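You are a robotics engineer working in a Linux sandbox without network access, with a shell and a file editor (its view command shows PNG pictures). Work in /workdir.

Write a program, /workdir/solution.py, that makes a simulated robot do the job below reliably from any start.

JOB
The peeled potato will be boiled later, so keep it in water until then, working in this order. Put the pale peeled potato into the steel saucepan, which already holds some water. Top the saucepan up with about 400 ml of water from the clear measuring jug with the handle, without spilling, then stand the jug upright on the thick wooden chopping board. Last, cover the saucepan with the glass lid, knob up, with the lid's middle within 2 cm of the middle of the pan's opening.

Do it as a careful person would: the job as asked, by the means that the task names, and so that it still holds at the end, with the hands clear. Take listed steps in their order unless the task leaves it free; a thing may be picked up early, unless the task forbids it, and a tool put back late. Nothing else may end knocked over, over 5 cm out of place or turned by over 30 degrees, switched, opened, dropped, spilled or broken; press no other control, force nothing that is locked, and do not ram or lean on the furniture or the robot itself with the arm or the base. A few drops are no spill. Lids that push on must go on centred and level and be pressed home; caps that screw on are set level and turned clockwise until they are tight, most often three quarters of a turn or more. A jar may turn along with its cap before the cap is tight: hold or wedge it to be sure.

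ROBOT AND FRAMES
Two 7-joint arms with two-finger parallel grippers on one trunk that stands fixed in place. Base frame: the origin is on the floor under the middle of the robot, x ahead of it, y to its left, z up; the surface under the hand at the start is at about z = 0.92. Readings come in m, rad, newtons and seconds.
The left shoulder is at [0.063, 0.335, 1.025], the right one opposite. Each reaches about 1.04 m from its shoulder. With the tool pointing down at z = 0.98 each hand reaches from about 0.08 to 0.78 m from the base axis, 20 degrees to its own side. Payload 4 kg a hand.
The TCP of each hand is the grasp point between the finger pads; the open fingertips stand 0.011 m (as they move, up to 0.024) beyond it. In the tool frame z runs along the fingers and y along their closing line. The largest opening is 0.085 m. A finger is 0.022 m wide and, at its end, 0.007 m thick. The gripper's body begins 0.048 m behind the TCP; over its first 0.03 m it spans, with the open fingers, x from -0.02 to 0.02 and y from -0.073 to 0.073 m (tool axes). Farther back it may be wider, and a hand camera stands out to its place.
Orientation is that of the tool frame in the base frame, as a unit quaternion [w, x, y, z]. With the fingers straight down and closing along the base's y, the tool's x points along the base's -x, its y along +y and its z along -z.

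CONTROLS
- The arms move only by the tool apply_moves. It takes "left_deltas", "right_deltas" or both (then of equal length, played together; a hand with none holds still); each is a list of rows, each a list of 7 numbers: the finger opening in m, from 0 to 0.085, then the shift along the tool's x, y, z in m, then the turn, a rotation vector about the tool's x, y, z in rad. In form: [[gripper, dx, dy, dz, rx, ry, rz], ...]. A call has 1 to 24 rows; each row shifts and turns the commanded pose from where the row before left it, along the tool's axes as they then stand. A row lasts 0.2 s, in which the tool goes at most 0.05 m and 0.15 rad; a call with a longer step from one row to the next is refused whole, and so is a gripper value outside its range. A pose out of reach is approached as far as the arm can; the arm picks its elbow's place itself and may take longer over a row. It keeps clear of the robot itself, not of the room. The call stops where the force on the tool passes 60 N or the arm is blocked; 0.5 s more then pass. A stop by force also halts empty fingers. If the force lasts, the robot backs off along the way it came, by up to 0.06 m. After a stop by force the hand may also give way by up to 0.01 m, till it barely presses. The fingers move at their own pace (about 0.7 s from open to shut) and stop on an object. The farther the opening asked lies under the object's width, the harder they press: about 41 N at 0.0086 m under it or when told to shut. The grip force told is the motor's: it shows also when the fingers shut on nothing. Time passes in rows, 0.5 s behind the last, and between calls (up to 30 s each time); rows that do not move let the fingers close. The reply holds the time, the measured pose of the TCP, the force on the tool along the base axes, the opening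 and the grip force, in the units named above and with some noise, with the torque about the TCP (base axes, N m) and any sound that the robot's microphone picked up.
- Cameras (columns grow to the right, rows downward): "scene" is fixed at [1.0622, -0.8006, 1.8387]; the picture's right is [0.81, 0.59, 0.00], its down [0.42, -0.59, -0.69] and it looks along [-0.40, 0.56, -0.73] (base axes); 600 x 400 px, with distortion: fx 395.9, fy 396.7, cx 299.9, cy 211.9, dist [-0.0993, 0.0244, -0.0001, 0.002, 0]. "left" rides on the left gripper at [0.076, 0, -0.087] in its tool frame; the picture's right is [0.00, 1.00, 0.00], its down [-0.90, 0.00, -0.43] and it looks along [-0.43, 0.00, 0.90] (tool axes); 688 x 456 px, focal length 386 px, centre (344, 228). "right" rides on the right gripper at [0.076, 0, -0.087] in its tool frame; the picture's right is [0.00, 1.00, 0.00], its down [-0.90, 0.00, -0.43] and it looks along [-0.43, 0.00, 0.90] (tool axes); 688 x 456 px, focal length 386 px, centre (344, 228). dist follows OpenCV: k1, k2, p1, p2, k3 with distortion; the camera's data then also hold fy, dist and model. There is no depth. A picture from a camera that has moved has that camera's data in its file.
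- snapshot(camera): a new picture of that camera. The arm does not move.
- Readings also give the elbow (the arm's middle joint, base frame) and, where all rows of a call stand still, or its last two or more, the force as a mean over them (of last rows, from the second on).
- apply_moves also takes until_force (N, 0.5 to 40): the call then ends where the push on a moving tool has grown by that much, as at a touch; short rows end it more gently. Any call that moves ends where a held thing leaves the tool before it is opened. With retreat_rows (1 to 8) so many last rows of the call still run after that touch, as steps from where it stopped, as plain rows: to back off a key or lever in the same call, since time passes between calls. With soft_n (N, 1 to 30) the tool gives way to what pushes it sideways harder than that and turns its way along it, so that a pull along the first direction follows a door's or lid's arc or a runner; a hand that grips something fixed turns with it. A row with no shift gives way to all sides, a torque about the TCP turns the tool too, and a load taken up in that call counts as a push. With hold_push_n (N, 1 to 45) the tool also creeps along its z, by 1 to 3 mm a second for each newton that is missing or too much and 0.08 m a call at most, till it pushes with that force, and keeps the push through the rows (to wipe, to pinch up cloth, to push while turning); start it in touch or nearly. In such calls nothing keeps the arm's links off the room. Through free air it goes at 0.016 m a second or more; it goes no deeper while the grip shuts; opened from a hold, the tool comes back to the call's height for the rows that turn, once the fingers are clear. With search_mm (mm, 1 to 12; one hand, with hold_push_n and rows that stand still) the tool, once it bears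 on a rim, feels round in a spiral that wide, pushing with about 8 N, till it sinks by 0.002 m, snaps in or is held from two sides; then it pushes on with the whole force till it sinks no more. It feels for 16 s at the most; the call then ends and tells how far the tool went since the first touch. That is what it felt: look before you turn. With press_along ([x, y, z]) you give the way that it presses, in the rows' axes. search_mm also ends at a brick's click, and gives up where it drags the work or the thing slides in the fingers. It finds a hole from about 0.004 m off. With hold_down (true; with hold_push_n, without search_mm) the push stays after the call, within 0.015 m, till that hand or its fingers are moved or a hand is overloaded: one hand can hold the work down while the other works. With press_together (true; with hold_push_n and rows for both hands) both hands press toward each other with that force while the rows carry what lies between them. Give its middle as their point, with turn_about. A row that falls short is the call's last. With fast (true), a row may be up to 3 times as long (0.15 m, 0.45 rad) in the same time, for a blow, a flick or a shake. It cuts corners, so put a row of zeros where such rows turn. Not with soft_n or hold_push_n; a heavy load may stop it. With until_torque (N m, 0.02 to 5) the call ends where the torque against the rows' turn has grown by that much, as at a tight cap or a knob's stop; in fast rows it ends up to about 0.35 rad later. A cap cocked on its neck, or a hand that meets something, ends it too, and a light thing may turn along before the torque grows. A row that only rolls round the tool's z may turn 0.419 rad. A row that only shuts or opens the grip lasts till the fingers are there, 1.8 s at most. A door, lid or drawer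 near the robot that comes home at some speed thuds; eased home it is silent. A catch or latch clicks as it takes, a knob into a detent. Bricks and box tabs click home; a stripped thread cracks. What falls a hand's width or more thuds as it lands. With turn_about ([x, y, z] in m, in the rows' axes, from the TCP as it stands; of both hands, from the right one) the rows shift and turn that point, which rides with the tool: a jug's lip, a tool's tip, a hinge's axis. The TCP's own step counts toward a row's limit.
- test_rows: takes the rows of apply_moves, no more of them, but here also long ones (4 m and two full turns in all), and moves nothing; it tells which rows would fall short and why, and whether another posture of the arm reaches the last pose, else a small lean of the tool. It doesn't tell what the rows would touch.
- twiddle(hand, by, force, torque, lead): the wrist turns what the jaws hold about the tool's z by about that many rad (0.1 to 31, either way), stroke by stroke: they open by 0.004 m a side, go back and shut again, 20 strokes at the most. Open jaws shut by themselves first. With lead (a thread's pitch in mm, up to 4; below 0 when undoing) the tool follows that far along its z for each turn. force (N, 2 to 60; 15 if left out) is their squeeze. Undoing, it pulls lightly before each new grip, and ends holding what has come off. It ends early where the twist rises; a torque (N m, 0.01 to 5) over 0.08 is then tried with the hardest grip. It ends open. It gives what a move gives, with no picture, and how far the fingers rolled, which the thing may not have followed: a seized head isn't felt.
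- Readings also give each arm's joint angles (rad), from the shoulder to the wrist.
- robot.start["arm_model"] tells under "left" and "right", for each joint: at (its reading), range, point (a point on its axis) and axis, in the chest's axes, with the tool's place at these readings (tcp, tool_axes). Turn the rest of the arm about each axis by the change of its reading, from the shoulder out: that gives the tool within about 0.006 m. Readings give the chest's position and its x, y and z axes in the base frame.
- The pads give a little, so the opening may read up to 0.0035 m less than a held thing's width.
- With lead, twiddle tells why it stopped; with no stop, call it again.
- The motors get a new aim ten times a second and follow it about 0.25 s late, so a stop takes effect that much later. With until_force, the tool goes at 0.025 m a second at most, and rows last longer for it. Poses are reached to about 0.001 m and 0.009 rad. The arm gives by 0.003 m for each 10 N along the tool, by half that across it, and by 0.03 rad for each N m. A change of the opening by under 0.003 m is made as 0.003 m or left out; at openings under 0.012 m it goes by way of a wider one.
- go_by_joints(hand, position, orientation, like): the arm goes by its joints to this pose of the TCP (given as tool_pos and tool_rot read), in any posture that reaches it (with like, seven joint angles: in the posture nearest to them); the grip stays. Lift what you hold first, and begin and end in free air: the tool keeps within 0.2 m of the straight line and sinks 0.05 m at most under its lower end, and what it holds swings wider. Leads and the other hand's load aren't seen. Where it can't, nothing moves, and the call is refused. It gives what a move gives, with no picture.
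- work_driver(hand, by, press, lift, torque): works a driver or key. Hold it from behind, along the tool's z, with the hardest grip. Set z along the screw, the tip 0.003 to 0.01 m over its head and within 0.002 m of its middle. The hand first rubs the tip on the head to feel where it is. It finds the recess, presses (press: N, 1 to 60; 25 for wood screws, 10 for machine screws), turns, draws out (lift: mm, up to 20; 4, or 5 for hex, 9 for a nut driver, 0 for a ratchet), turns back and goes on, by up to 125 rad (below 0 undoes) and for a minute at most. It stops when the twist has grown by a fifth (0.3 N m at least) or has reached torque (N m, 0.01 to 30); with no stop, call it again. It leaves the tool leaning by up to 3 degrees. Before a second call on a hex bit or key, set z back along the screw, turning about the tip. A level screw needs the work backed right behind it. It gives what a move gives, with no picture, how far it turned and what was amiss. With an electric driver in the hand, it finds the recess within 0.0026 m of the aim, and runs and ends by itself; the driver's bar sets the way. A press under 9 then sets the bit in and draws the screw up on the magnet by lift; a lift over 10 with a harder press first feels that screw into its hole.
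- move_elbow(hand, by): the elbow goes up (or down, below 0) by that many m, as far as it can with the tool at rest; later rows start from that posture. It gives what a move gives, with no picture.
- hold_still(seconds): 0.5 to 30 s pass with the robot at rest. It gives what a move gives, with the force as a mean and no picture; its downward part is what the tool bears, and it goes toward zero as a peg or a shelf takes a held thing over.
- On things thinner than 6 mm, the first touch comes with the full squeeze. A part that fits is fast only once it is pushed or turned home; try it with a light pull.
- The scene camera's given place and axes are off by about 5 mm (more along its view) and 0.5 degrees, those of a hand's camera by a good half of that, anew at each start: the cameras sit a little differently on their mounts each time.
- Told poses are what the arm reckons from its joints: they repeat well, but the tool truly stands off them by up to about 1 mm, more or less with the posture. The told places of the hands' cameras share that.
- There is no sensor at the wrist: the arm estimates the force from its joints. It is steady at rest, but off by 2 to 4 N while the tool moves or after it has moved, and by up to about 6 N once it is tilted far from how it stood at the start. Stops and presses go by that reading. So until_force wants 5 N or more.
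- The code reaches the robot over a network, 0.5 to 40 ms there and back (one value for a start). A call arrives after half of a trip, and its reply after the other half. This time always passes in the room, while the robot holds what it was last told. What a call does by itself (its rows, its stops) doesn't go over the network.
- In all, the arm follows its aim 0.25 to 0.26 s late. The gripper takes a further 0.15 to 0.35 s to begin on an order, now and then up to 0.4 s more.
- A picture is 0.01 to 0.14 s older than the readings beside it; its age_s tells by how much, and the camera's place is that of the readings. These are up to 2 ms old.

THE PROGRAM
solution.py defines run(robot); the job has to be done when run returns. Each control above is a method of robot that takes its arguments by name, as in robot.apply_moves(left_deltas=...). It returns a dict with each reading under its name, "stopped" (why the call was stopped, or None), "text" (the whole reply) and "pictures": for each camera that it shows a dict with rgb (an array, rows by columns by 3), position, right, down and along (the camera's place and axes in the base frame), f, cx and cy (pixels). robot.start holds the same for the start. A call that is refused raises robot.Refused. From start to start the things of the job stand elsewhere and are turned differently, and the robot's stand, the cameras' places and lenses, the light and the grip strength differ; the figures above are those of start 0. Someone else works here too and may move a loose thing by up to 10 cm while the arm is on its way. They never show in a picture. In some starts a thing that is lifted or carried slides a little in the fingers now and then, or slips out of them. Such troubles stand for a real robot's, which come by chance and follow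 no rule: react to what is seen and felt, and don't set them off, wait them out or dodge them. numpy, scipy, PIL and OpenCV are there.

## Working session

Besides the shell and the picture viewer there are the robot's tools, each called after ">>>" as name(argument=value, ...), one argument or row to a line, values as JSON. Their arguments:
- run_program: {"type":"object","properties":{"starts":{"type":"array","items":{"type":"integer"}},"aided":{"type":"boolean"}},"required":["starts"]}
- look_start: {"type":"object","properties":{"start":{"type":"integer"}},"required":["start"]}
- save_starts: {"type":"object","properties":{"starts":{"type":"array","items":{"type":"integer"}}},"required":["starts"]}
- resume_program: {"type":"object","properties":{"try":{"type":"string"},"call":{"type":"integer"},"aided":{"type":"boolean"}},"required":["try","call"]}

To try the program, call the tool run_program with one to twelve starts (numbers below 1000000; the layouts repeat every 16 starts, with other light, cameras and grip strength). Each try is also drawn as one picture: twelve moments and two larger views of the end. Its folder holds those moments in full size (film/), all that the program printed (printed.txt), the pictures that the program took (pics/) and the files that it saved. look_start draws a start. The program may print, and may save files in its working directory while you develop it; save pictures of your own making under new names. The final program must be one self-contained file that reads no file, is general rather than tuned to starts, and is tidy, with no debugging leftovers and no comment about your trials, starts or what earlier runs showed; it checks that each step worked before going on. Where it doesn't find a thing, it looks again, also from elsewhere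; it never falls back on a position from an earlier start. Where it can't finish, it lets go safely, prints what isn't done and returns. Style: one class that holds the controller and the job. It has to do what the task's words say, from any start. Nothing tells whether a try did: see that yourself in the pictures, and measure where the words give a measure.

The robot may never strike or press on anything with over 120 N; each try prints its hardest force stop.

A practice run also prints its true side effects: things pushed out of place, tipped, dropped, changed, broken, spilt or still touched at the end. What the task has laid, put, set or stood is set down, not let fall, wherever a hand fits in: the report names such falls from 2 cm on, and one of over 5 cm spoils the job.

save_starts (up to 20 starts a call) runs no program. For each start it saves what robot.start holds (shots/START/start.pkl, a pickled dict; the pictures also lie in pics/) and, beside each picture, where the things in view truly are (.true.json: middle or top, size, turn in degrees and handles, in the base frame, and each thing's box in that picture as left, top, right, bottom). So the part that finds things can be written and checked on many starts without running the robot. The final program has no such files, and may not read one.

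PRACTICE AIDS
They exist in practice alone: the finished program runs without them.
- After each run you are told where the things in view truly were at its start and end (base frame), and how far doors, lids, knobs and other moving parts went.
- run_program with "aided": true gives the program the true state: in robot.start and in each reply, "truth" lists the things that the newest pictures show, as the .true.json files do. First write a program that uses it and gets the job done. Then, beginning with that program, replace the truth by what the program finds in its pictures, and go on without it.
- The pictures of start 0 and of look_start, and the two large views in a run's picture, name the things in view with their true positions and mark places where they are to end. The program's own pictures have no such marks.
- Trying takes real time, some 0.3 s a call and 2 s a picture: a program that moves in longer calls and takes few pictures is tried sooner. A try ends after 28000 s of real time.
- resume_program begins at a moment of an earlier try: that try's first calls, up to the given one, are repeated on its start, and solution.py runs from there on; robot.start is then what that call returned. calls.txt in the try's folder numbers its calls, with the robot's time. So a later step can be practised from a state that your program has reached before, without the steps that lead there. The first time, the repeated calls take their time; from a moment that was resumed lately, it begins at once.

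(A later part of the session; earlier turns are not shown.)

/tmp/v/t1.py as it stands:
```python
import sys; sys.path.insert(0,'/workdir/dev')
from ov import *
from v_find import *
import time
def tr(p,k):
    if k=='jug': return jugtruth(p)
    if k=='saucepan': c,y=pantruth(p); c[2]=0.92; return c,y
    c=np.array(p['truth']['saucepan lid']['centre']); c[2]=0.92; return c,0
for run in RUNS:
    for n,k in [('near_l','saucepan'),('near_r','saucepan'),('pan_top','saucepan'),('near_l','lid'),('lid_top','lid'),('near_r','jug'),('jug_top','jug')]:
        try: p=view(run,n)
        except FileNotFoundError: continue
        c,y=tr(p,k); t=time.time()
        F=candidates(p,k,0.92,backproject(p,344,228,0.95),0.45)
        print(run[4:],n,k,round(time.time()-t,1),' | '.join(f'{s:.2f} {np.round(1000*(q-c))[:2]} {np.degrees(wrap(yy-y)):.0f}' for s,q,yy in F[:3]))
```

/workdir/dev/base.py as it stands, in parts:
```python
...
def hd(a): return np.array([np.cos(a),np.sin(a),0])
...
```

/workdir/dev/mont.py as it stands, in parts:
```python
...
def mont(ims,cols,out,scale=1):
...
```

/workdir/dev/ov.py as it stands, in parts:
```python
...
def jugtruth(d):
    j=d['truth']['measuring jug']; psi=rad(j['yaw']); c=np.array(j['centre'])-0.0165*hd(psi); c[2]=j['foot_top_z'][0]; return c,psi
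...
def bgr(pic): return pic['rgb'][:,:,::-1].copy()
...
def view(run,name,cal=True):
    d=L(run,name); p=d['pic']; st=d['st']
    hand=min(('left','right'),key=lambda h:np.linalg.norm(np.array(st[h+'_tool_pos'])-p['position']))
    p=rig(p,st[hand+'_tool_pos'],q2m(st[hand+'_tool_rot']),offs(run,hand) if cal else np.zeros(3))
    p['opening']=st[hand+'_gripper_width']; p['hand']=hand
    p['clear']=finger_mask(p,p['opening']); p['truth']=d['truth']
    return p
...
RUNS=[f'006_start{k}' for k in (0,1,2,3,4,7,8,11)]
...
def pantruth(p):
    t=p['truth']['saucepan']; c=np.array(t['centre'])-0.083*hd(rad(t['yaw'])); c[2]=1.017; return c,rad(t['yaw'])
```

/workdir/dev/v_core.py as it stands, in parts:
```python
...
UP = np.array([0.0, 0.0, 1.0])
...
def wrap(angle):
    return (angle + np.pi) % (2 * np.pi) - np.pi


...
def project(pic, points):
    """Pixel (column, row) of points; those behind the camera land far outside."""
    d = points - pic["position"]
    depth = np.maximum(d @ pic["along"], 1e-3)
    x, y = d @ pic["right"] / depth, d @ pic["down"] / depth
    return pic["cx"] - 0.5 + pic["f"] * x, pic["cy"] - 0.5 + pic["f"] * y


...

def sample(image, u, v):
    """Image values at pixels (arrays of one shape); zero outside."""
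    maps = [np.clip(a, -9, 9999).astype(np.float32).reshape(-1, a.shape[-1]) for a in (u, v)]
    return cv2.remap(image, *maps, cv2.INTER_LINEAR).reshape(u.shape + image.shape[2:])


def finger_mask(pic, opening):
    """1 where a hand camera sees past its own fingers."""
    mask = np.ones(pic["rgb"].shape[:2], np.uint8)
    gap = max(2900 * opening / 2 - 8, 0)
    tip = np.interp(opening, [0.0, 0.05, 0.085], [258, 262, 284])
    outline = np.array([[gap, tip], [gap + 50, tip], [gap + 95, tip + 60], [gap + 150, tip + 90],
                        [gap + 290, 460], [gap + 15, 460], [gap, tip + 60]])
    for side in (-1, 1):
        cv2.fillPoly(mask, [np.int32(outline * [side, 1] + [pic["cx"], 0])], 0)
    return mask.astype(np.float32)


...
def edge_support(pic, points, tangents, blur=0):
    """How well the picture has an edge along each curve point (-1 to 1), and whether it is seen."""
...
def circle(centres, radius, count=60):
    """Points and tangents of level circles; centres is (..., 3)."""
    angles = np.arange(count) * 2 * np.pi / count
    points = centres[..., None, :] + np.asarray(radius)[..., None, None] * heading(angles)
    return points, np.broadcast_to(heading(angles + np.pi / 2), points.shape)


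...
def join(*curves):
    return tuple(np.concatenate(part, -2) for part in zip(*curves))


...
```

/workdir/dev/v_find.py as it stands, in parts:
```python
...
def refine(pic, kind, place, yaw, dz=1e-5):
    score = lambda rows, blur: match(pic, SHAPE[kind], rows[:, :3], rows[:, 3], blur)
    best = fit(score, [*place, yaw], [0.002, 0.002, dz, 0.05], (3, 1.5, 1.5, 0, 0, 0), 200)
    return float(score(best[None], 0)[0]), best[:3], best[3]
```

```bash
cd /workdir; python3 - <<'E'
s=open('dev/v_core.py').read()
a=s.index('def sample'); b=s.index('def finger_mask')
s=s[:a]+'''def sample(image, u, v):
    """Image values at pixels (arrays of one shape); zero outside."""
    maps = [np.resize(np.clip(a, -9, 9999).astype(np.float32), (u.size // 1024 + 1, 1024)) for a in (u, v)]
    values = cv2.remap(image, *maps, cv2.INTER_LINEAR).reshape((-1,) + image.shape[2:])
    return values[:u.size].reshape(u.shape + image.shape[2:])


'''+s[b:]
open('dev/v_core.py','w').write(s)
E
python3 /tmp/v/t1.py
```

```text
start0 near_l saucepan 0.4 0.73 [-3.  1.] -0 | 0.32 [-150.  -77.] -78 | 0.31 [-218.  -71.] -96
start0 near_r saucepan 0.2 0.84 [ 0. -3.] -85 | 0.38 [-195.   80.] 89 | 0.32 [-147.   70.] -168
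start0 pan_top saucepan 0.2 0.77 [-2. -0.] -0 | 0.35 [17.  4.] 2 | 0.26 [ 18. -15.] -6
start0 near_l lid 0.7 0.74 [-2. -1.] 107 | 0.31 [ 118. -358.] 171 | 0.22 [ 114. -385.] 174
start0 lid_top lid 0.3 0.67 [-1. -1.] 157 | 0.33 [10. -3.] 105 | 0.30 [-12.  -7.] -107
start0 near_r jug 0.2 0.58 [ 1. -1.] 0 | 0.32 [ 94. 374.] -170 | 0.23 [ 80. 395.] -159
start0 jug_top jug 0.2 0.63 [ 2. -1.] -0 | 0.25 [-56. 100.] -71 | 0.16 [196. 107.] 65
start1 near_l saucepan 0.3 0.79 [-3.  4.] -0 | 0.29 [-144.  -86.] -76 | 0.27 [-102.  282.] -58
start1 near_r saucepan 0.3 0.73 [-3. -2.] 0 | 0.28 [-183.   71.] 95 | 0.27 [17. 32.] 11
start1 pan_top saucepan 0.2 0.70 [-2.  2.] -95 | 0.31 [16. -2.] -1 | 0.26 [15. 17.] 6
start1 near_l lid 0.6 0.75 [-4.  0.] -62 | 0.36 [-13.   7.] 43 | 0.33 [8. 2.] 112
start1 lid_top lid 0.3 0.66 [-3.  1.] 3 | 0.31 [ 5. -6.] -163 | 0.29 [-12.   6.] 40
start1 near_r jug 0.3 0.65 [-1.  1.] 0 | 0.29 [ 50. 279.] 93 | 0.27 [-40. 327.] 86
start1 jug_top jug 0.2 0.65 [1. 0.] -0 | 0.30 [ 50. 240.] -172 | 0.23 [ 45. 206.] -55
start2 near_l saucepan 0.3 0.78 [1. 5.] -0 | 0.32 [-141.  -84.] -76 | 0.26 [-198.   95.] -96
start2 near_r saucepan 0.3 0.73 [-2. -4.] 1 | 0.33 [  4. -24.] -6 | 0.26 [-183.   70.] 96
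start2 pan_top saucepan 0.2 0.75 [1. 1.] -91 | 0.29 [20. -4.] -1 | 0.26 [  2. -24.] -2
start2 near_l lid 0.6 0.73 [-1.  1.] 155 | 0.31 [9. 6.] -160 | 0.27 [ 145. -227.] -51
start2 lid_top lid 0.3 0.66 [0. 1.] 155 | 0.34 [12. -1.] -12 | 0.31 [-10.  -1.] -86
start2 near_r jug 0.2 0.66 [ 0. -0.] 1 | 0.26 [-49. 387.] -15 | 0.26 [ 40. 337.] -8
start2 jug_top jug 0.2 0.66 [1. 1.] 1 | 0.19 [ 37. 242.] -157 | 0.18 [167.  69.] -13
start3 near_l saucepan 0.2 0.76 [1. 4.] 120 | 0.28 [-48. 492.] 180 | 0.27 [-153.  117.] 139
start3 near_r saucepan 0.2 0.59 [ 1. -5.] 108 | 0.26 [-163. -287.] 143 | 0.25 [-160. -455.] -152
start3 pan_top saucepan 0.2 0.67 [0. 1.] -1 | 0.27 [-174. -153.] -23 | 0.25 [ 0. 26.] -174
start3 near_l lid 0.6 0.72 [-3.  3.] -168 | 0.30 [   3. -388.] -119 | 0.19 [ -20. -600.] 56
start3 lid_top lid 0.2 0.68 [-2.  1.] 133 | 0.28 [10. -2.] -146 | 0.16 [-22.  -0.] 27
start3 near_r jug 0.2 0.49 [0. 0.] -0 | 0.32 [ 32. 320.] 19 | 0.31 [  2. 334.] 61
start3 jug_top jug 0.2 0.59 [1. 1.] -0 | 0.21 [-146.   18.] -168 | 0.20 [-22.  11.] 76
start4 near_l saucepan 0.2 0.75 [2. 3.] -46 | 0.26 [ 59. 304.] 176 | 0.26 [ 59. 259.] -138
start4 near_r saucepan 0.2 0.77 [-0. -3.] -0 | 0.32 [-30.  11.] 5 | 0.29 [ 16. -46.] 2
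start4 pan_top saucepan 0.2 0.64 [1. 0.] -1 | 0.32 [ 15. 241.] -26 | 0.29 [ 9. 23.] -3
start4 near_l lid 0.7 0.73 [-0.  1.] -15 | 0.25 [ -69. -310.] 161 | 0.22 [ -52. -305.] 151
start4 lid_top lid 0.3 0.66 [0. 1.] -95 | 0.26 [ 9. -5.] 2 | 0.18 [-29.   3.] -107
start4 near_r jug 0.3 0.49 [-0.  2.] 2 | 0.31 [-13. 439.] -11 | 0.30 [ 17. 428.] -50
start4 jug_top jug 0.2 0.65 [-0.  2.] 1 | 0.23 [ 22. -10.] 177 | 0.22 [-150.  -84.] 130
start7 near_l saucepan 0.3 0.75 [3. 4.] 39 | 0.34 [-205.  349.] 178 | 0.28 [-144.   94.] -37
start7 near_r saucepan 0.3 0.79 [ 1. -4.] -47 | 0.28 [ -33. -399.] 148 | 0.25 [ -57. -360.] -33
start7 pan_top saucepan 0.2 0.73 [ 1. -0.] -44 | 0.28 [19.  4.] 6 | 0.26 [193.  19.] -40
start7 near_l lid 0.6 0.64 [1. 1.] 69 | 0.24 [-179. -397.] -31 | 0.23 [-150. -419.] -21
start7 lid_top lid 0.3 0.67 [-0.  1.] 61 | 0.31 [-10.   4.] -107 | 0.29 [10.  7.] 25
start7 near_r jug 0.2 0.57 [ 1. -1.] 1 | 0.25 [232.  94.] -37 | 0.22 [233. 248.] 49
start7 jug_top jug 0.1 0.64 [ 0. -1.] 0 | 0.21 [-147.   42.] -119 | 0.17 [ 16. 240.] -72
start8 near_l saucepan 0.2 0.71 [1. 4.] 0 | 0.31 [-41. -10.] -10 | 0.28 [-119.  187.] -22
start8 near_r saucepan 0.2 0.75 [ 2. -0.] -0 | 0.25 [-154. -307.] -168 | 0.24 [ 13. 125.] 155
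start8 pan_top saucepan 0.2 0.64 [ 0. -1.] -6 | 0.29 [ 58. 207.] -177 | 0.26 [  3. 157.] 143
start8 near_l lid 0.7 0.68 [ 1. -0.] 153 | 0.23 [ -46. -626.] 94 | 0.22 [  -2. -559.] -9
start8 lid_top lid 0.3 0.68 [ 1. -0.] -33 | 0.32 [-10.   1.] 78 | 0.22 [23. -6.] -69
start8 near_r jug 0.2 0.58 [-1.  3.] 0 | 0.30 [-69. 343.] 54 | 0.24 [-91. 376.] 75
start8 jug_top jug 0.2 0.61 [-0.  1.] 0 | 0.23 [18.  5.] -84 | 0.18 [153. 119.] 168
start11 near_l saucepan 0.3 0.70 [-2.  4.] -0 | 0.27 [ 4. 23.] 7 | 0.25 [-160.  -70.] -121
start11 near_r saucepan 0.3 0.75 [-2. -3.] -98 | 0.31 [-177. -396.] 89 | 0.29 [-257. -179.] 73
start11 pan_top saucepan 0.2 0.70 [-1.  1.] -102 | 0.28 [17. 16.] 8 | 0.25 [ 18. -14.] -6
start11 near_l lid 0.7 0.71 [-2.  1.] 37 | 0.25 [-111. -375.] 102 | 0.24 [  68. -240.] -29
start11 lid_top lid 0.3 0.66 [-1.  1.] 92 | 0.28 [ 7. -6.] -80 | 0.21 [  63. -254.] -156
start11 near_r jug 0.2 0.56 [-1.  0.] 0 | 0.28 [245.  -1.] -87 | 0.26 [ 93. 209.] -96
start11 jug_top jug 0.2 0.70 [-0.  1.] 1 | 0.28 [ 62. 195.] 37 | 0.22 [ 52. 174.] 129
```

```bash
cd /workdir; cat > /tmp/v/t2.py <<'E'
import sys; sys.path.insert(0,'/workdir/dev')
from ov import *
ims=[]
for run,n in [(r,'pan_top') for r in RUNS]+[(RUNS[0],'near_l'),(RUNS[0],'near_r'),(RUNS[3],'near_l'),(RUNS[7],'near_r')]:
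    p=view(run,n); c,psi=pantruth(p)
    xs=np.arange(-0.1,0.28,0.0007); ys=np.arange(-0.1,0.1,0.0007)
    P=c-0.005*UP+xs[None,:,None]*hd(psi)+ys[:,None,None]*hd(psi+np.pi/2)
    im=sample(bgr(p),*project(p,P)).copy()
    for x in np.arange(0.1,0.26,0.02):
        for y in (-0.0105,0.0105): cv2.circle(im,(int((x+0.1)/0.0007),int((y+0.1)/0.0007)),1,(0,255,0),-1)
    ims.append(im)
mont(ims,3,'/tmp/v/a.png')
E
python3 /tmp/v/t2.py
```

```text
(no output)
```

View /tmp/v/a.png

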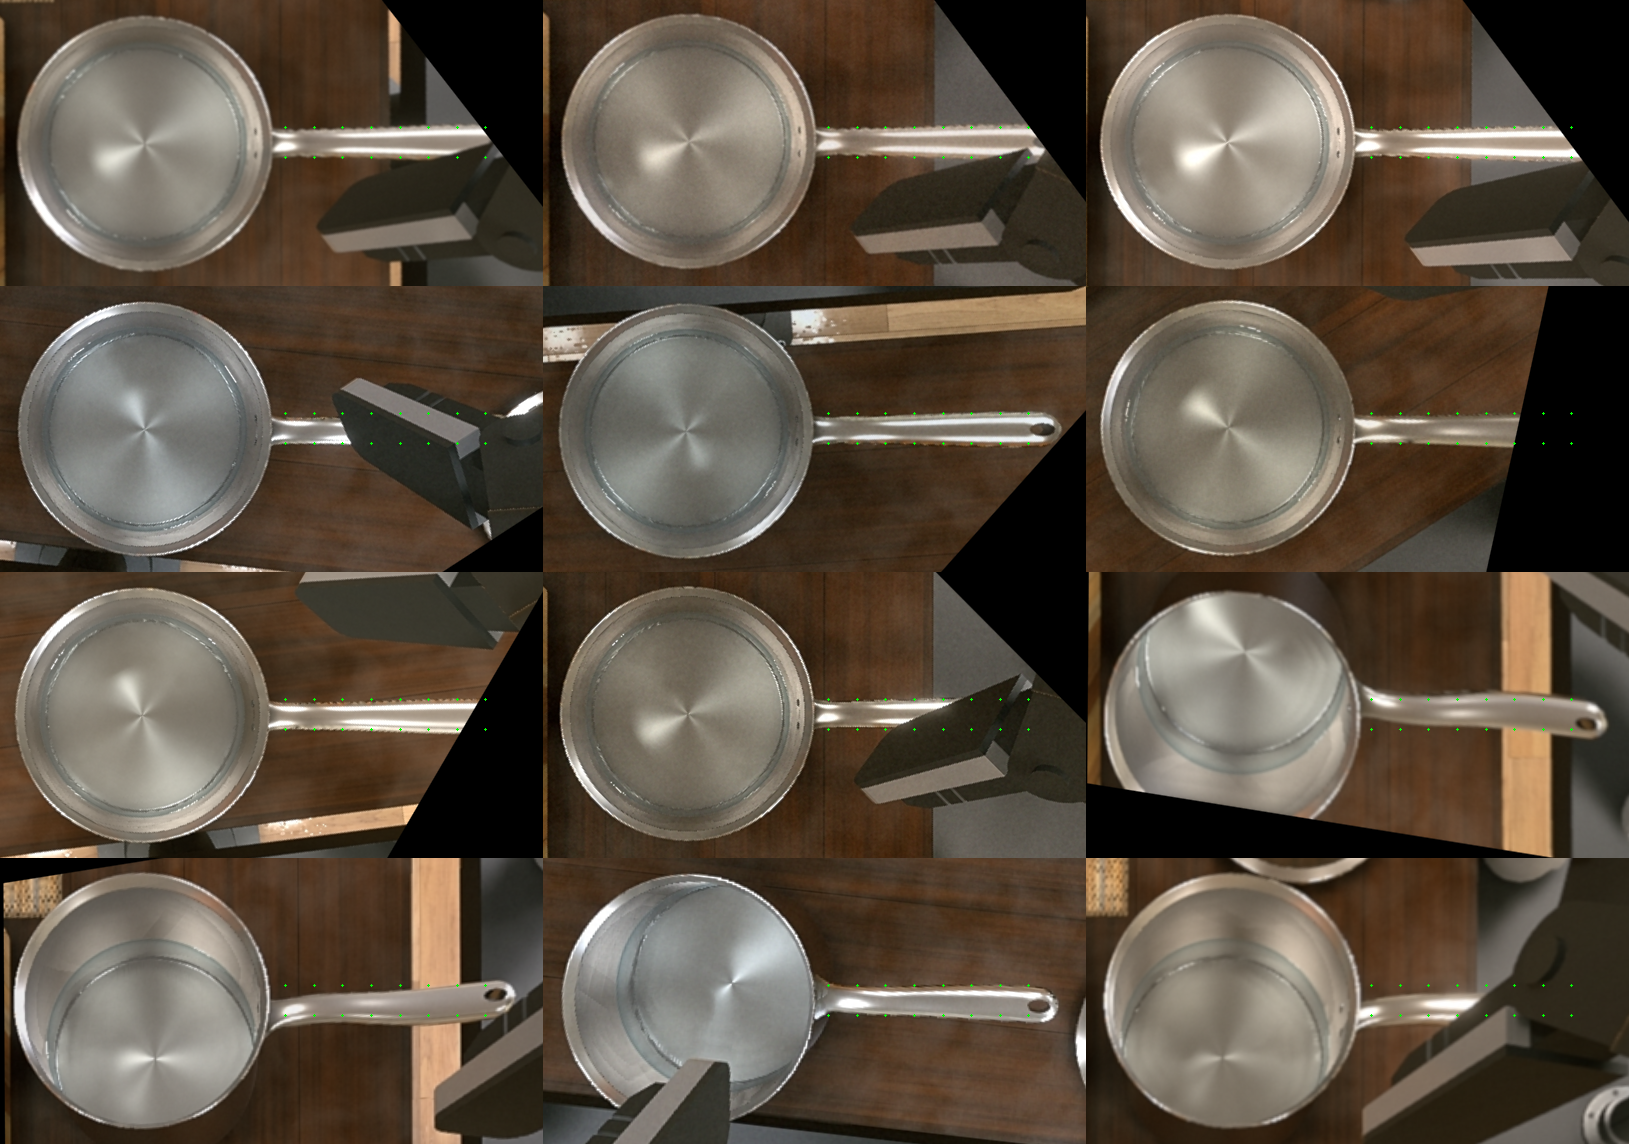

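```bash
cd /workdir; cat > /tmp/v/t1.py <<'E'
import sys; sys.path.insert(0,'/workdir/dev')
from ov import *
from v_find import *
import time
def prof(p,c,rf,hs):
    pts,tan=circle(c+hs[:,None]*UP,rf(hs),90); s,seen=edge_support(p,pts,tan); return s.sum(1)/np.maximum(seen.sum(1),30)
def peaks(hs,s,n=3):
    i=[k for k in range(1,len(s)-1) if s[k]>=s[k-1] and s[k]>s[k+1]]; i.sort(key=lambda k:-s[k]); return ' '.join(f'{hs[k]*1000:.1f}:{s[k]:.2f}' for k in i[:n])
for run in RUNS:
    for n in ['near_r','jug_top','jug_hover00','jug_hover01','jug_hover02','jug_hover03']:
        p=view(run,n); c,y=jugtruth(p)
        s,q,yy=refine(p,'jug',c,y); s2,q2,yy2=refine(p,'jug',c,y,0.002)
        hs=np.arange(0,0.13,0.00025)
        print(run[4:],n,f'{s:.2f}',np.round(1000*p['axes'].T@(q-c),1),f'{s2:.2f}',np.round(1000*p['axes'].T@(q2-c),1),np.round(np.degrees(wrap(yy-y))),'|',peaks(hs,prof(p,q,lambda h:0.0478+0.069*h,hs)),'|',peaks(hs,prof(p,q2,lambda h:0.0478+0.069*h,hs)))
E
python3 /tmp/v/t1.py
```

```text
start0 near_r 0.58 [0.9 1.2 0.3] 0.64 [ 2.3 -1.5 -4.7] 0.0 | 74.5:0.59 14.2:0.32 13.5:0.32 | 74.2:0.55 13.8:0.38 101.5:0.08
start0 jug_top 0.63 [1.7 0.4 0.8] 0.63 [ 1.9 -0.  -0.6] -0.0 | 75.8:0.73 16.0:0.48 125.8:0.12 | 74.5:0.79 15.0:0.52 43.3:0.12
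start0 jug_hover00 0.49 [-1.6 -2.3 -0.2] 0.61 [-0.3 -2.3 -3. ] -1.0 | 75.2:0.67 16.8:0.44 69.0:0.31 | 74.0:0.60 16.0:0.45 123.5:0.16
start0 jug_hover01 0.46 [-1.3 -2.3 -0.2] 0.59 [-0.3 -2.1 -2.6] -1.0 | 75.8:0.64 18.2:0.49 33.2:0.15 | 74.2:0.58 17.0:0.49 28.0:0.18
start0 jug_hover02 0.37 [-1.2 -1.5 -0.1] 0.55 [-0.4 -2.2 -2.2] -2.0 | 75.0:0.57 18.5:0.44 1.0:0.23 | 74.2:0.52 18.0:0.49 70.0:0.27
start0 jug_hover03 0.23 [-0.5 -2.  -0.1] 0.23 [-2.6 -1.9  2.9] 2.0 | 75.0:0.35 21.5:0.34 73.0:0.33 | 74.5:0.43 77.0:0.39 22.8:0.35
start1 near_r 0.65 [-1.4 -0.5 -0.4] 0.65 [-1.9 -0.8  0.6] 1.0 | 69.0:0.60 68.5:0.60 13.0:0.38 | 68.2:0.55 13.0:0.35 12.5:0.35
start1 jug_top 0.62 [1.  0.7 0.5] 0.65 [ 2.1  0.8 -2.3] 0.0 | 71.8:0.75 15.8:0.52 122.2:0.15 | 69.8:0.79 13.8:0.54 120.8:0.16
start1 jug_hover00 0.52 [-3.1 -0.7 -0.1] 0.63 [-0.9 -2.5 -3.6] -1.0 | 69.2:0.53 13.0:0.35 61.2:0.30 | 70.5:0.53 15.0:0.43 79.8:0.19
start1 jug_hover01 0.49 [-1.1 -0.2 -0. ] 0.61 [-0.6 -2.3 -3.1] 1.0 | 69.8:0.34 16.0:0.30 4.2:0.22 | 70.2:0.51 15.8:0.45 64.2:0.23
start1 jug_hover02 0.47 [-2.4 -0.1 -0.1] 0.56 [-0.6 -2.2 -2.6] -0.0 | 68.5:0.38 16.0:0.33 64.0:0.31 | 17.0:0.46 70.5:0.43 22.8:0.27
start1 jug_hover03 0.21 [-1.6 -2.4 -0.2] 0.24 [-2.5 -2.4  1. ] 1.0 | 71.8:0.48 20.5:0.34 7.2:0.28 | 72.2:0.51 21.2:0.34 4.0:0.25
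start2 near_r 0.66 [ 0.4 -0.1  0.1] 0.66 [ 0.4  0.1 -0. ] 1.0 | 75.2:0.58 17.2:0.39 16.2:0.39 | 74.8:0.56 16.5:0.39 16.0:0.39
start2 jug_top 0.66 [ 0.8 -0.6  0.4] 0.66 [ 0.8 -0.7  0.9] 1.0 | 76.5:0.65 17.2:0.47 118.8:0.10 | 76.8:0.64 17.5:0.47 119.3:0.10
start2 jug_hover00 0.48 [-1.3  0.2  0.1] 0.53 [-1.3 -1.5 -3.4] -1.0 | 76.5:0.39 18.0:0.33 122.8:0.14 | 75.0:0.54 18.0:0.42 123.2:0.15
start2 jug_hover01 0.47 [-1.7 -0.8 -0.1] 0.47 [-1.6 -1.2 -0.6] -1.0 | 77.2:0.57 19.8:0.37 71.5:0.26 | 77.2:0.57 20.0:0.38 71.5:0.26
start2 jug_hover02 0.39 [-1.8 -0.1 -0. ] 0.41 [-1.3 -1.5 -2.5] -2.0 | 76.0:0.54 20.0:0.37 72.0:0.32 | 75.5:0.53 19.5:0.40 71.0:0.27
start2 jug_hover03 0.22 [-1.2 -1.6 -0.1] 0.21 [-2.5 -1.5  2.1] -1.0 | 77.0:0.36 74.8:0.34 24.0:0.34 | 78.5:0.52 76.0:0.41 24.5:0.34
start3 near_r 0.51 [ 0.9 -0.3  0.3] 0.59 [ 5.1 -1.6 -7.7] -0.0 | 73.5:0.52 116.5:0.29 123.8:0.26 | 70.2:0.53 114.0:0.34 16.0:0.26
start3 jug_top 0.61 [ 0.3 -0.8  0.2] 0.61 [-0.1 -0.6  1.1] -0.0 | 74.2:0.61 73.8:0.61 15.2:0.34 | 74.5:0.59 16.5:0.33 15.0:0.32
start3 jug_hover00 0.50 [-1.6 -1.1 -0.1] 0.59 [-1.3 -1.5 -3.8] 1.0 | 74.2:0.51 17.0:0.32 25.2:0.22 | 71.8:0.52 14.8:0.33 118.8:0.20
start3 jug_hover01 0.49 [-1.6 -0.8 -0.1] 0.58 [-1.2 -1.3 -3.2] 1.0 | 73.8:0.51 17.8:0.33 128.8:0.20 | 72.0:0.51 16.0:0.35 126.5:0.18
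start3 jug_hover02 0.49 [-3.5 -1.1 -0.1] 0.52 [-1.6 -1.1 -2.4] -0.0 | 72.0:0.44 16.5:0.21 22.8:0.15 | 71.8:0.50 16.8:0.28 66.8:0.24
start3 jug_hover03 0.23 [-1.5 -1.3 -0.1] 0.24 [-0.9 -1.6 -1.5] -1.0 | 73.5:0.29 77.0:0.26 70.0:0.25 | 72.5:0.25 69.0:0.25 20.8:0.24
start4 near_r 0.49 [-0.1 -1.8 -0. ] 0.50 [-0.7 -1.6  1. ] 2.0 | 73.8:0.38 16.8:0.21 17.2:0.21 | 74.5:0.38 17.5:0.21 18.8:0.21
start4 jug_top 0.65 [-0.7 -2.2 -0.3] 0.66 [-1.3 -2.2  0.9] 1.0 | 74.2:0.61 16.5:0.47 17.0:0.47 | 75.2:0.62 17.5:0.47 16.8:0.47
start4 jug_hover00 0.55 [-1.6 -2.3 -0.2] 0.55 [-1.7 -2.   0.8] 1.0 | 73.8:0.49 18.0:0.46 110.0:0.16 | 74.2:0.47 18.2:0.44 6.2:0.24
start4 jug_hover01 0.49 [-2.3 -1.4 -0.1] 0.52 [-1.9 -1.5 -1.9] 1.0 | 74.2:0.49 19.2:0.42 5.2:0.22 | 73.0:0.48 18.0:0.44 4.8:0.23
start4 jug_hover02 0.45 [-2.2 -1.8 -0.2] 0.51 [-1.7 -2.  -1.8] 2.0 | 74.0:0.54 19.0:0.35 68.2:0.28 | 73.0:0.51 18.2:0.37 67.2:0.27
start4 jug_hover03 0.17 [-2.  -1.8 -0.1] 0.21 [-2.4 -1.8  1. ] 2.0 | 73.8:0.49 21.5:0.27 111.8:0.19 | 74.5:0.45 22.2:0.26 72.0:0.25
start7 near_r 0.57 [0.2 0.5 0.1] 0.58 [ 2.5 -0.1 -4.2] 1.0 | 69.0:0.60 17.8:0.40 95.2:0.14 | 67.0:0.59 16.2:0.42 16.8:0.42
start7 jug_top 0.63 [1.  1.8 0.5] 0.66 [ 2.3  1.5 -2.3] 0.0 | 67.8:0.77 15.0:0.52 119.3:0.09 | 65.5:0.78 12.8:0.52 118.3:0.10
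start7 jug_hover00 0.47 [-2.4 -0.1 -0. ] 0.60 [-1.4 -1.9 -3.6] -1.0 | 66.8:0.49 15.2:0.35 127.2:0.20 | 67.0:0.55 15.8:0.48 75.5:0.19
start7 jug_hover01 0.43 [-1.1 -0.1 -0.1] 0.55 [-0.9 -1.7 -3.1] -1.0 | 67.8:0.38 17.5:0.29 11.2:0.18 | 67.0:0.48 16.8:0.45 28.0:0.16
start7 jug_hover02 0.39 [-1.6 -0.2 -0. ] 0.48 [-1.1 -1.9 -2.8] -1.0 | 67.8:0.38 18.0:0.32 4.8:0.17 | 67.0:0.46 17.5:0.44 30.0:0.14
start7 jug_hover03 0.13 [-2.5 -1.8 -0.1] 0.22 [-3.3 -1.3  3.1] 0.0 | 68.0:0.44 65.8:0.41 1.0:0.32 | 67.5:0.42 70.0:0.39 1.8:0.31
start8 near_r 0.58 [-1.1 -2.7 -0.4] 0.63 [-0.7 -5.6 -5.8] 0.0 | 65.8:0.44 10.2:0.19 9.5:0.19 | 66.2:0.46 10.5:0.28 11.5:0.28
start8 jug_top 0.61 [-0.6 -1.5 -0.3] 0.61 [-0.7 -1.5 -0. ] 0.0 | 68.5:0.55 14.0:0.32 14.8:0.32 | 68.8:0.54 14.0:0.31 14.8:0.31
start8 jug_hover00 0.52 [-1.  -1.3 -0.1] 0.56 [-1.1 -2.8 -2.4] -0.0 | 65.8:0.46 13.2:0.25 14.0:0.25 | 66.0:0.60 13.5:0.31 2.5:0.15
start8 jug_hover01 0.48 [-1.9 -1.1 -0.1] 0.55 [-1.6 -2.6 -2.2] -0.0 | 65.5:0.38 13.8:0.22 108.5:0.12 | 66.0:0.58 14.5:0.32 60.8:0.25
start8 jug_hover02 0.45 [-1.7 -1.6 -0.1] 0.48 [-0.7 -2.1 -1.1] -2.0 | 65.8:0.34 61.2:0.31 15.5:0.24 | 68.2:0.31 62.5:0.29 66.2:0.28
start8 jug_hover03 0.17 [-2.3 -2.5 -0.2] 0.19 [-2.5 -2.5  0.2] 6.0 | 67.2:0.38 64.5:0.33 18.5:0.28 | 67.5:0.39 64.5:0.34 18.5:0.28
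start11 near_r 0.55 [-1.1 -0.4 -0.3] 0.62 [ 2.2 -1.7 -7.2] -0.0 | 69.5:0.46 19.2:0.39 18.8:0.39 | 65.5:0.50 16.0:0.43 128.8:0.40
start11 jug_top 0.70 [ 0.1 -1.2  0.1] 0.70 [ 0.3 -1.2 -0.3] 1.0 | 68.0:0.64 15.5:0.57 112.5:0.13 | 67.8:0.64 15.2:0.57 112.2:0.13
start11 jug_hover00 0.57 [-1.2 -1.  -0.1] 0.57 [-1.1 -1.  -0.2] 0.0 | 66.8:0.44 14.8:0.35 127.0:0.25 | 66.8:0.44 14.5:0.35 127.0:0.25
start11 jug_hover01 0.50 [-1.6 -0.7 -0. ] 0.54 [-1.2 -2.5 -2.7] -0.0 | 66.5:0.37 15.0:0.32 16.0:0.32 | 66.5:0.52 14.8:0.42 6.5:0.21
start11 jug_hover02 0.47 [-1.7 -2.5 -0.2] 0.49 [-1.1 -2.3 -2.1] -1.0 | 68.5:0.48 16.8:0.41 62.5:0.30 | 66.8:0.53 15.5:0.41 61.0:0.27
start11 jug_hover03 0.26 [-0.8 -2.6 -0.2] 0.27 [-1.2 -2.4  0.7] 2.0 | 65.2:0.33 63.0:0.29 68.0:0.27 | 65.8:0.35 63.5:0.30 68.5:0.29
```

```bash
cd /workdir; cat > /tmp/v/t1.py <<'E'
import sys; sys.path.insert(0,'/workdir/dev')
from ov import *
from v_find import *
for run in RUNS:
    for what,names in (('measuring jug',['jug_shut','jug_lift','jug_over','jug_70','jug_back','jug_board','jug_set']),('peeled potato',['pot_hover03','pot_lift','pot_over','pot_in']),('saucepan lid',['lid_hover03','lid_lift','lid_over','lid_set'])):
        o=[]
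        for n in names:
            try: p=view(run,n)
            except FileNotFoundError: continue
            t=p['truth'][what]; o.append(f"{n[4:]} {np.round(1000*p['axes'].T@(np.array(t['centre'])-p['tcp'])).astype(int)} t{t['tilt']}")
        print(run[4:],' '.join(o))
p=view(RUNS[0],'jug_70'); print(p['truth']['measuring jug'])
E
python3 /tmp/v/t1.py
cat > /tmp/v/t2.py <<'E'
import sys; sys.path.insert(0,'/workdir/dev')
from ov import *
ims=[]
for run in RUNS:
    for n in ('far_l','pot_hover01','pot_done'):
        p=view(run,n); f=cv2.GaussianBlur(p['rgb'].astype(np.float32),(0,0),1.5)
        R,G,B=f[...,0],f[...,1],f[...,2]
        y=(G-B)/(R-B+8)
        y=y*np.clip((R-B-10)/15,0,1)
        ims.append(np.hstack([bgr(p),cv2.applyColorMap(np.uint8(np.clip((y-0.3)/0.7,0,1)*255),cv2.COLORMAP_JET)]))
mont(ims,3,'/tmp/v/a.png',0.42)
E
python3 /tmp/v/t2.py
```

```text
start0 shut [-10  42  51] t0 lift [-9 40 55] t1 over [-9 41 54] t1 70 [-6 41 56] t67 back [-6 41 56] t4 board [-6 41 55] t4 set [-7 40 57] t2
start0 hover03 [ 2 -2 10] t25 lift [3 1 9] t22 over [2 1 9] t14 in [ 2  0 10] t14
start0 hover03 [-3 -1 30] t0 lift [-3  0 30] t0 over [-3  0 31] t0 set [-4  0 31] t0
start1 shut [-10  42  50] t0 lift [-10  42  50] t1 over [-10  41  52] t0 70 [-10  41  53] t70 back [-9 41 53] t1 board [-10  41  53] t1 set [-10  41  52] t0
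start1 hover03 [ 1 -1  7] t25 lift [1 0 6] t25 over [0 0 6] t19 in [1 1 6] t19
start1 hover03 [-4  0 30] t0 lift [-5  1 31] t0 over [-4 -1 30] t0 set [-4 -1 30] t0
start2 shut [-10  42  51] t0 lift [-9 41 53] t1 over [-10  42  53] t1 70 [-10  42  53] t70 back [-10  42  54] t1 board [-10  42  53] t1 set [-10  42  53] t0
start2 hover03 [ 0 -1  6] t25 lift [ 0 -1  6] t25 over [ 0 -1  6] t19 in [ 0 -1  6] t19
start2 hover03 [-3  0 31] t0 lift [-3  0 30] t1 over [-4  1 34] t1 set [-5  1 34] t0
start3 shut [-10  41  51] t0 lift [ -7 -81 155] t0 over [-170 -188  158] t0 70 [ 21   8 358] t0 back [-168 -190  157] t0 board [ -54 -142  138] t0 set [ -53 -137   68] t0
start3 hover03 [ 2 -1  8] t25 lift [2 0 8] t25 over [2 0 8] t18 in [ 2  0 12] t15
start3 hover03 [-5  0 31] t0 lift [-4 -1 30] t0 over [-4  0 33] t0 set [-5  0 33] t0
start4 shut [-10  41  51] t0 lift [-9 42 58] t1 over [-10  41  59] t1 70 [-7 43 62] t66 back [-7 42 62] t4 board [-6 42 62] t5 set [-6 42 62] t4
start4 hover03 [ 1 -1  7] t25 lift [-1  1  6] t25 over [-4  0 13] t15 in [-4  0 14] t15
start4 hover03 [-5  0 31] t0 lift [-5  0 31] t1 over [-5  0 33] t2 set [-5  0 33] t1
start7 shut [-11  42  51] t0 lift [-11  41  52] t1 over [-8 40 66] t1 70 [-4 41 68] t67 back [-4 41 68] t5 board [-7 39 73] t1 set [-8 40 73] t0
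start7 hover03 [1 0 5] t25 lift [ 0 -1  4] t25 over [0 0 4] t22 in [0 0 3] t22
start7 hover03 [-4  1 30] t0 lift [-4  0 30] t0 over [-5  0 35] t1 set [-6  0 35] t0
start8 shut [-11  42  51] t0 lift [-10  42  51] t1 over [-10  42  51] t1 70 [-10  41  51] t70 back [-11  41  51] t0 board [-10  42  51] t1 set [-10  42  50] t0
start8 hover03 [ 1 -1  8] t25 lift [1 1 7] t23 over [0 1 8] t16 in [1 1 7] t15
start8 hover03 [-4  1 31] t0 lift [-4 -1 31] t0 over [-3  0 31] t0 set [-3 -1 31] t0
start11 shut [-10  42  51] t0 lift [-9 42 57] t1 over [-10  40  57] t1 70 [-8 42 60] t68 back [-8 41 60] t3 board [-8 41 61] t4 set [-9 42 60] t3
start11 hover03 [0 0 5] t25 lift [-1 -1  5] t26 over [0 0 6] t23 in [ 0 -1  5] t26
start11 hover03 [-4  1 30] t0 lift [-5  1 35] t2 over [-7  3 36] t5 set [-6  2 35] t3
{'name': 'measuring jug', 'centre': [0.566, -0.159, 1.106], 'size': [0.173, 0.12, 0.145], 'yaw': -84.0, 'tilt': 67, 'foot_top_z': [0.994, 1.219], 'handles': [[0.567, -0.185, 1.183]]}
```

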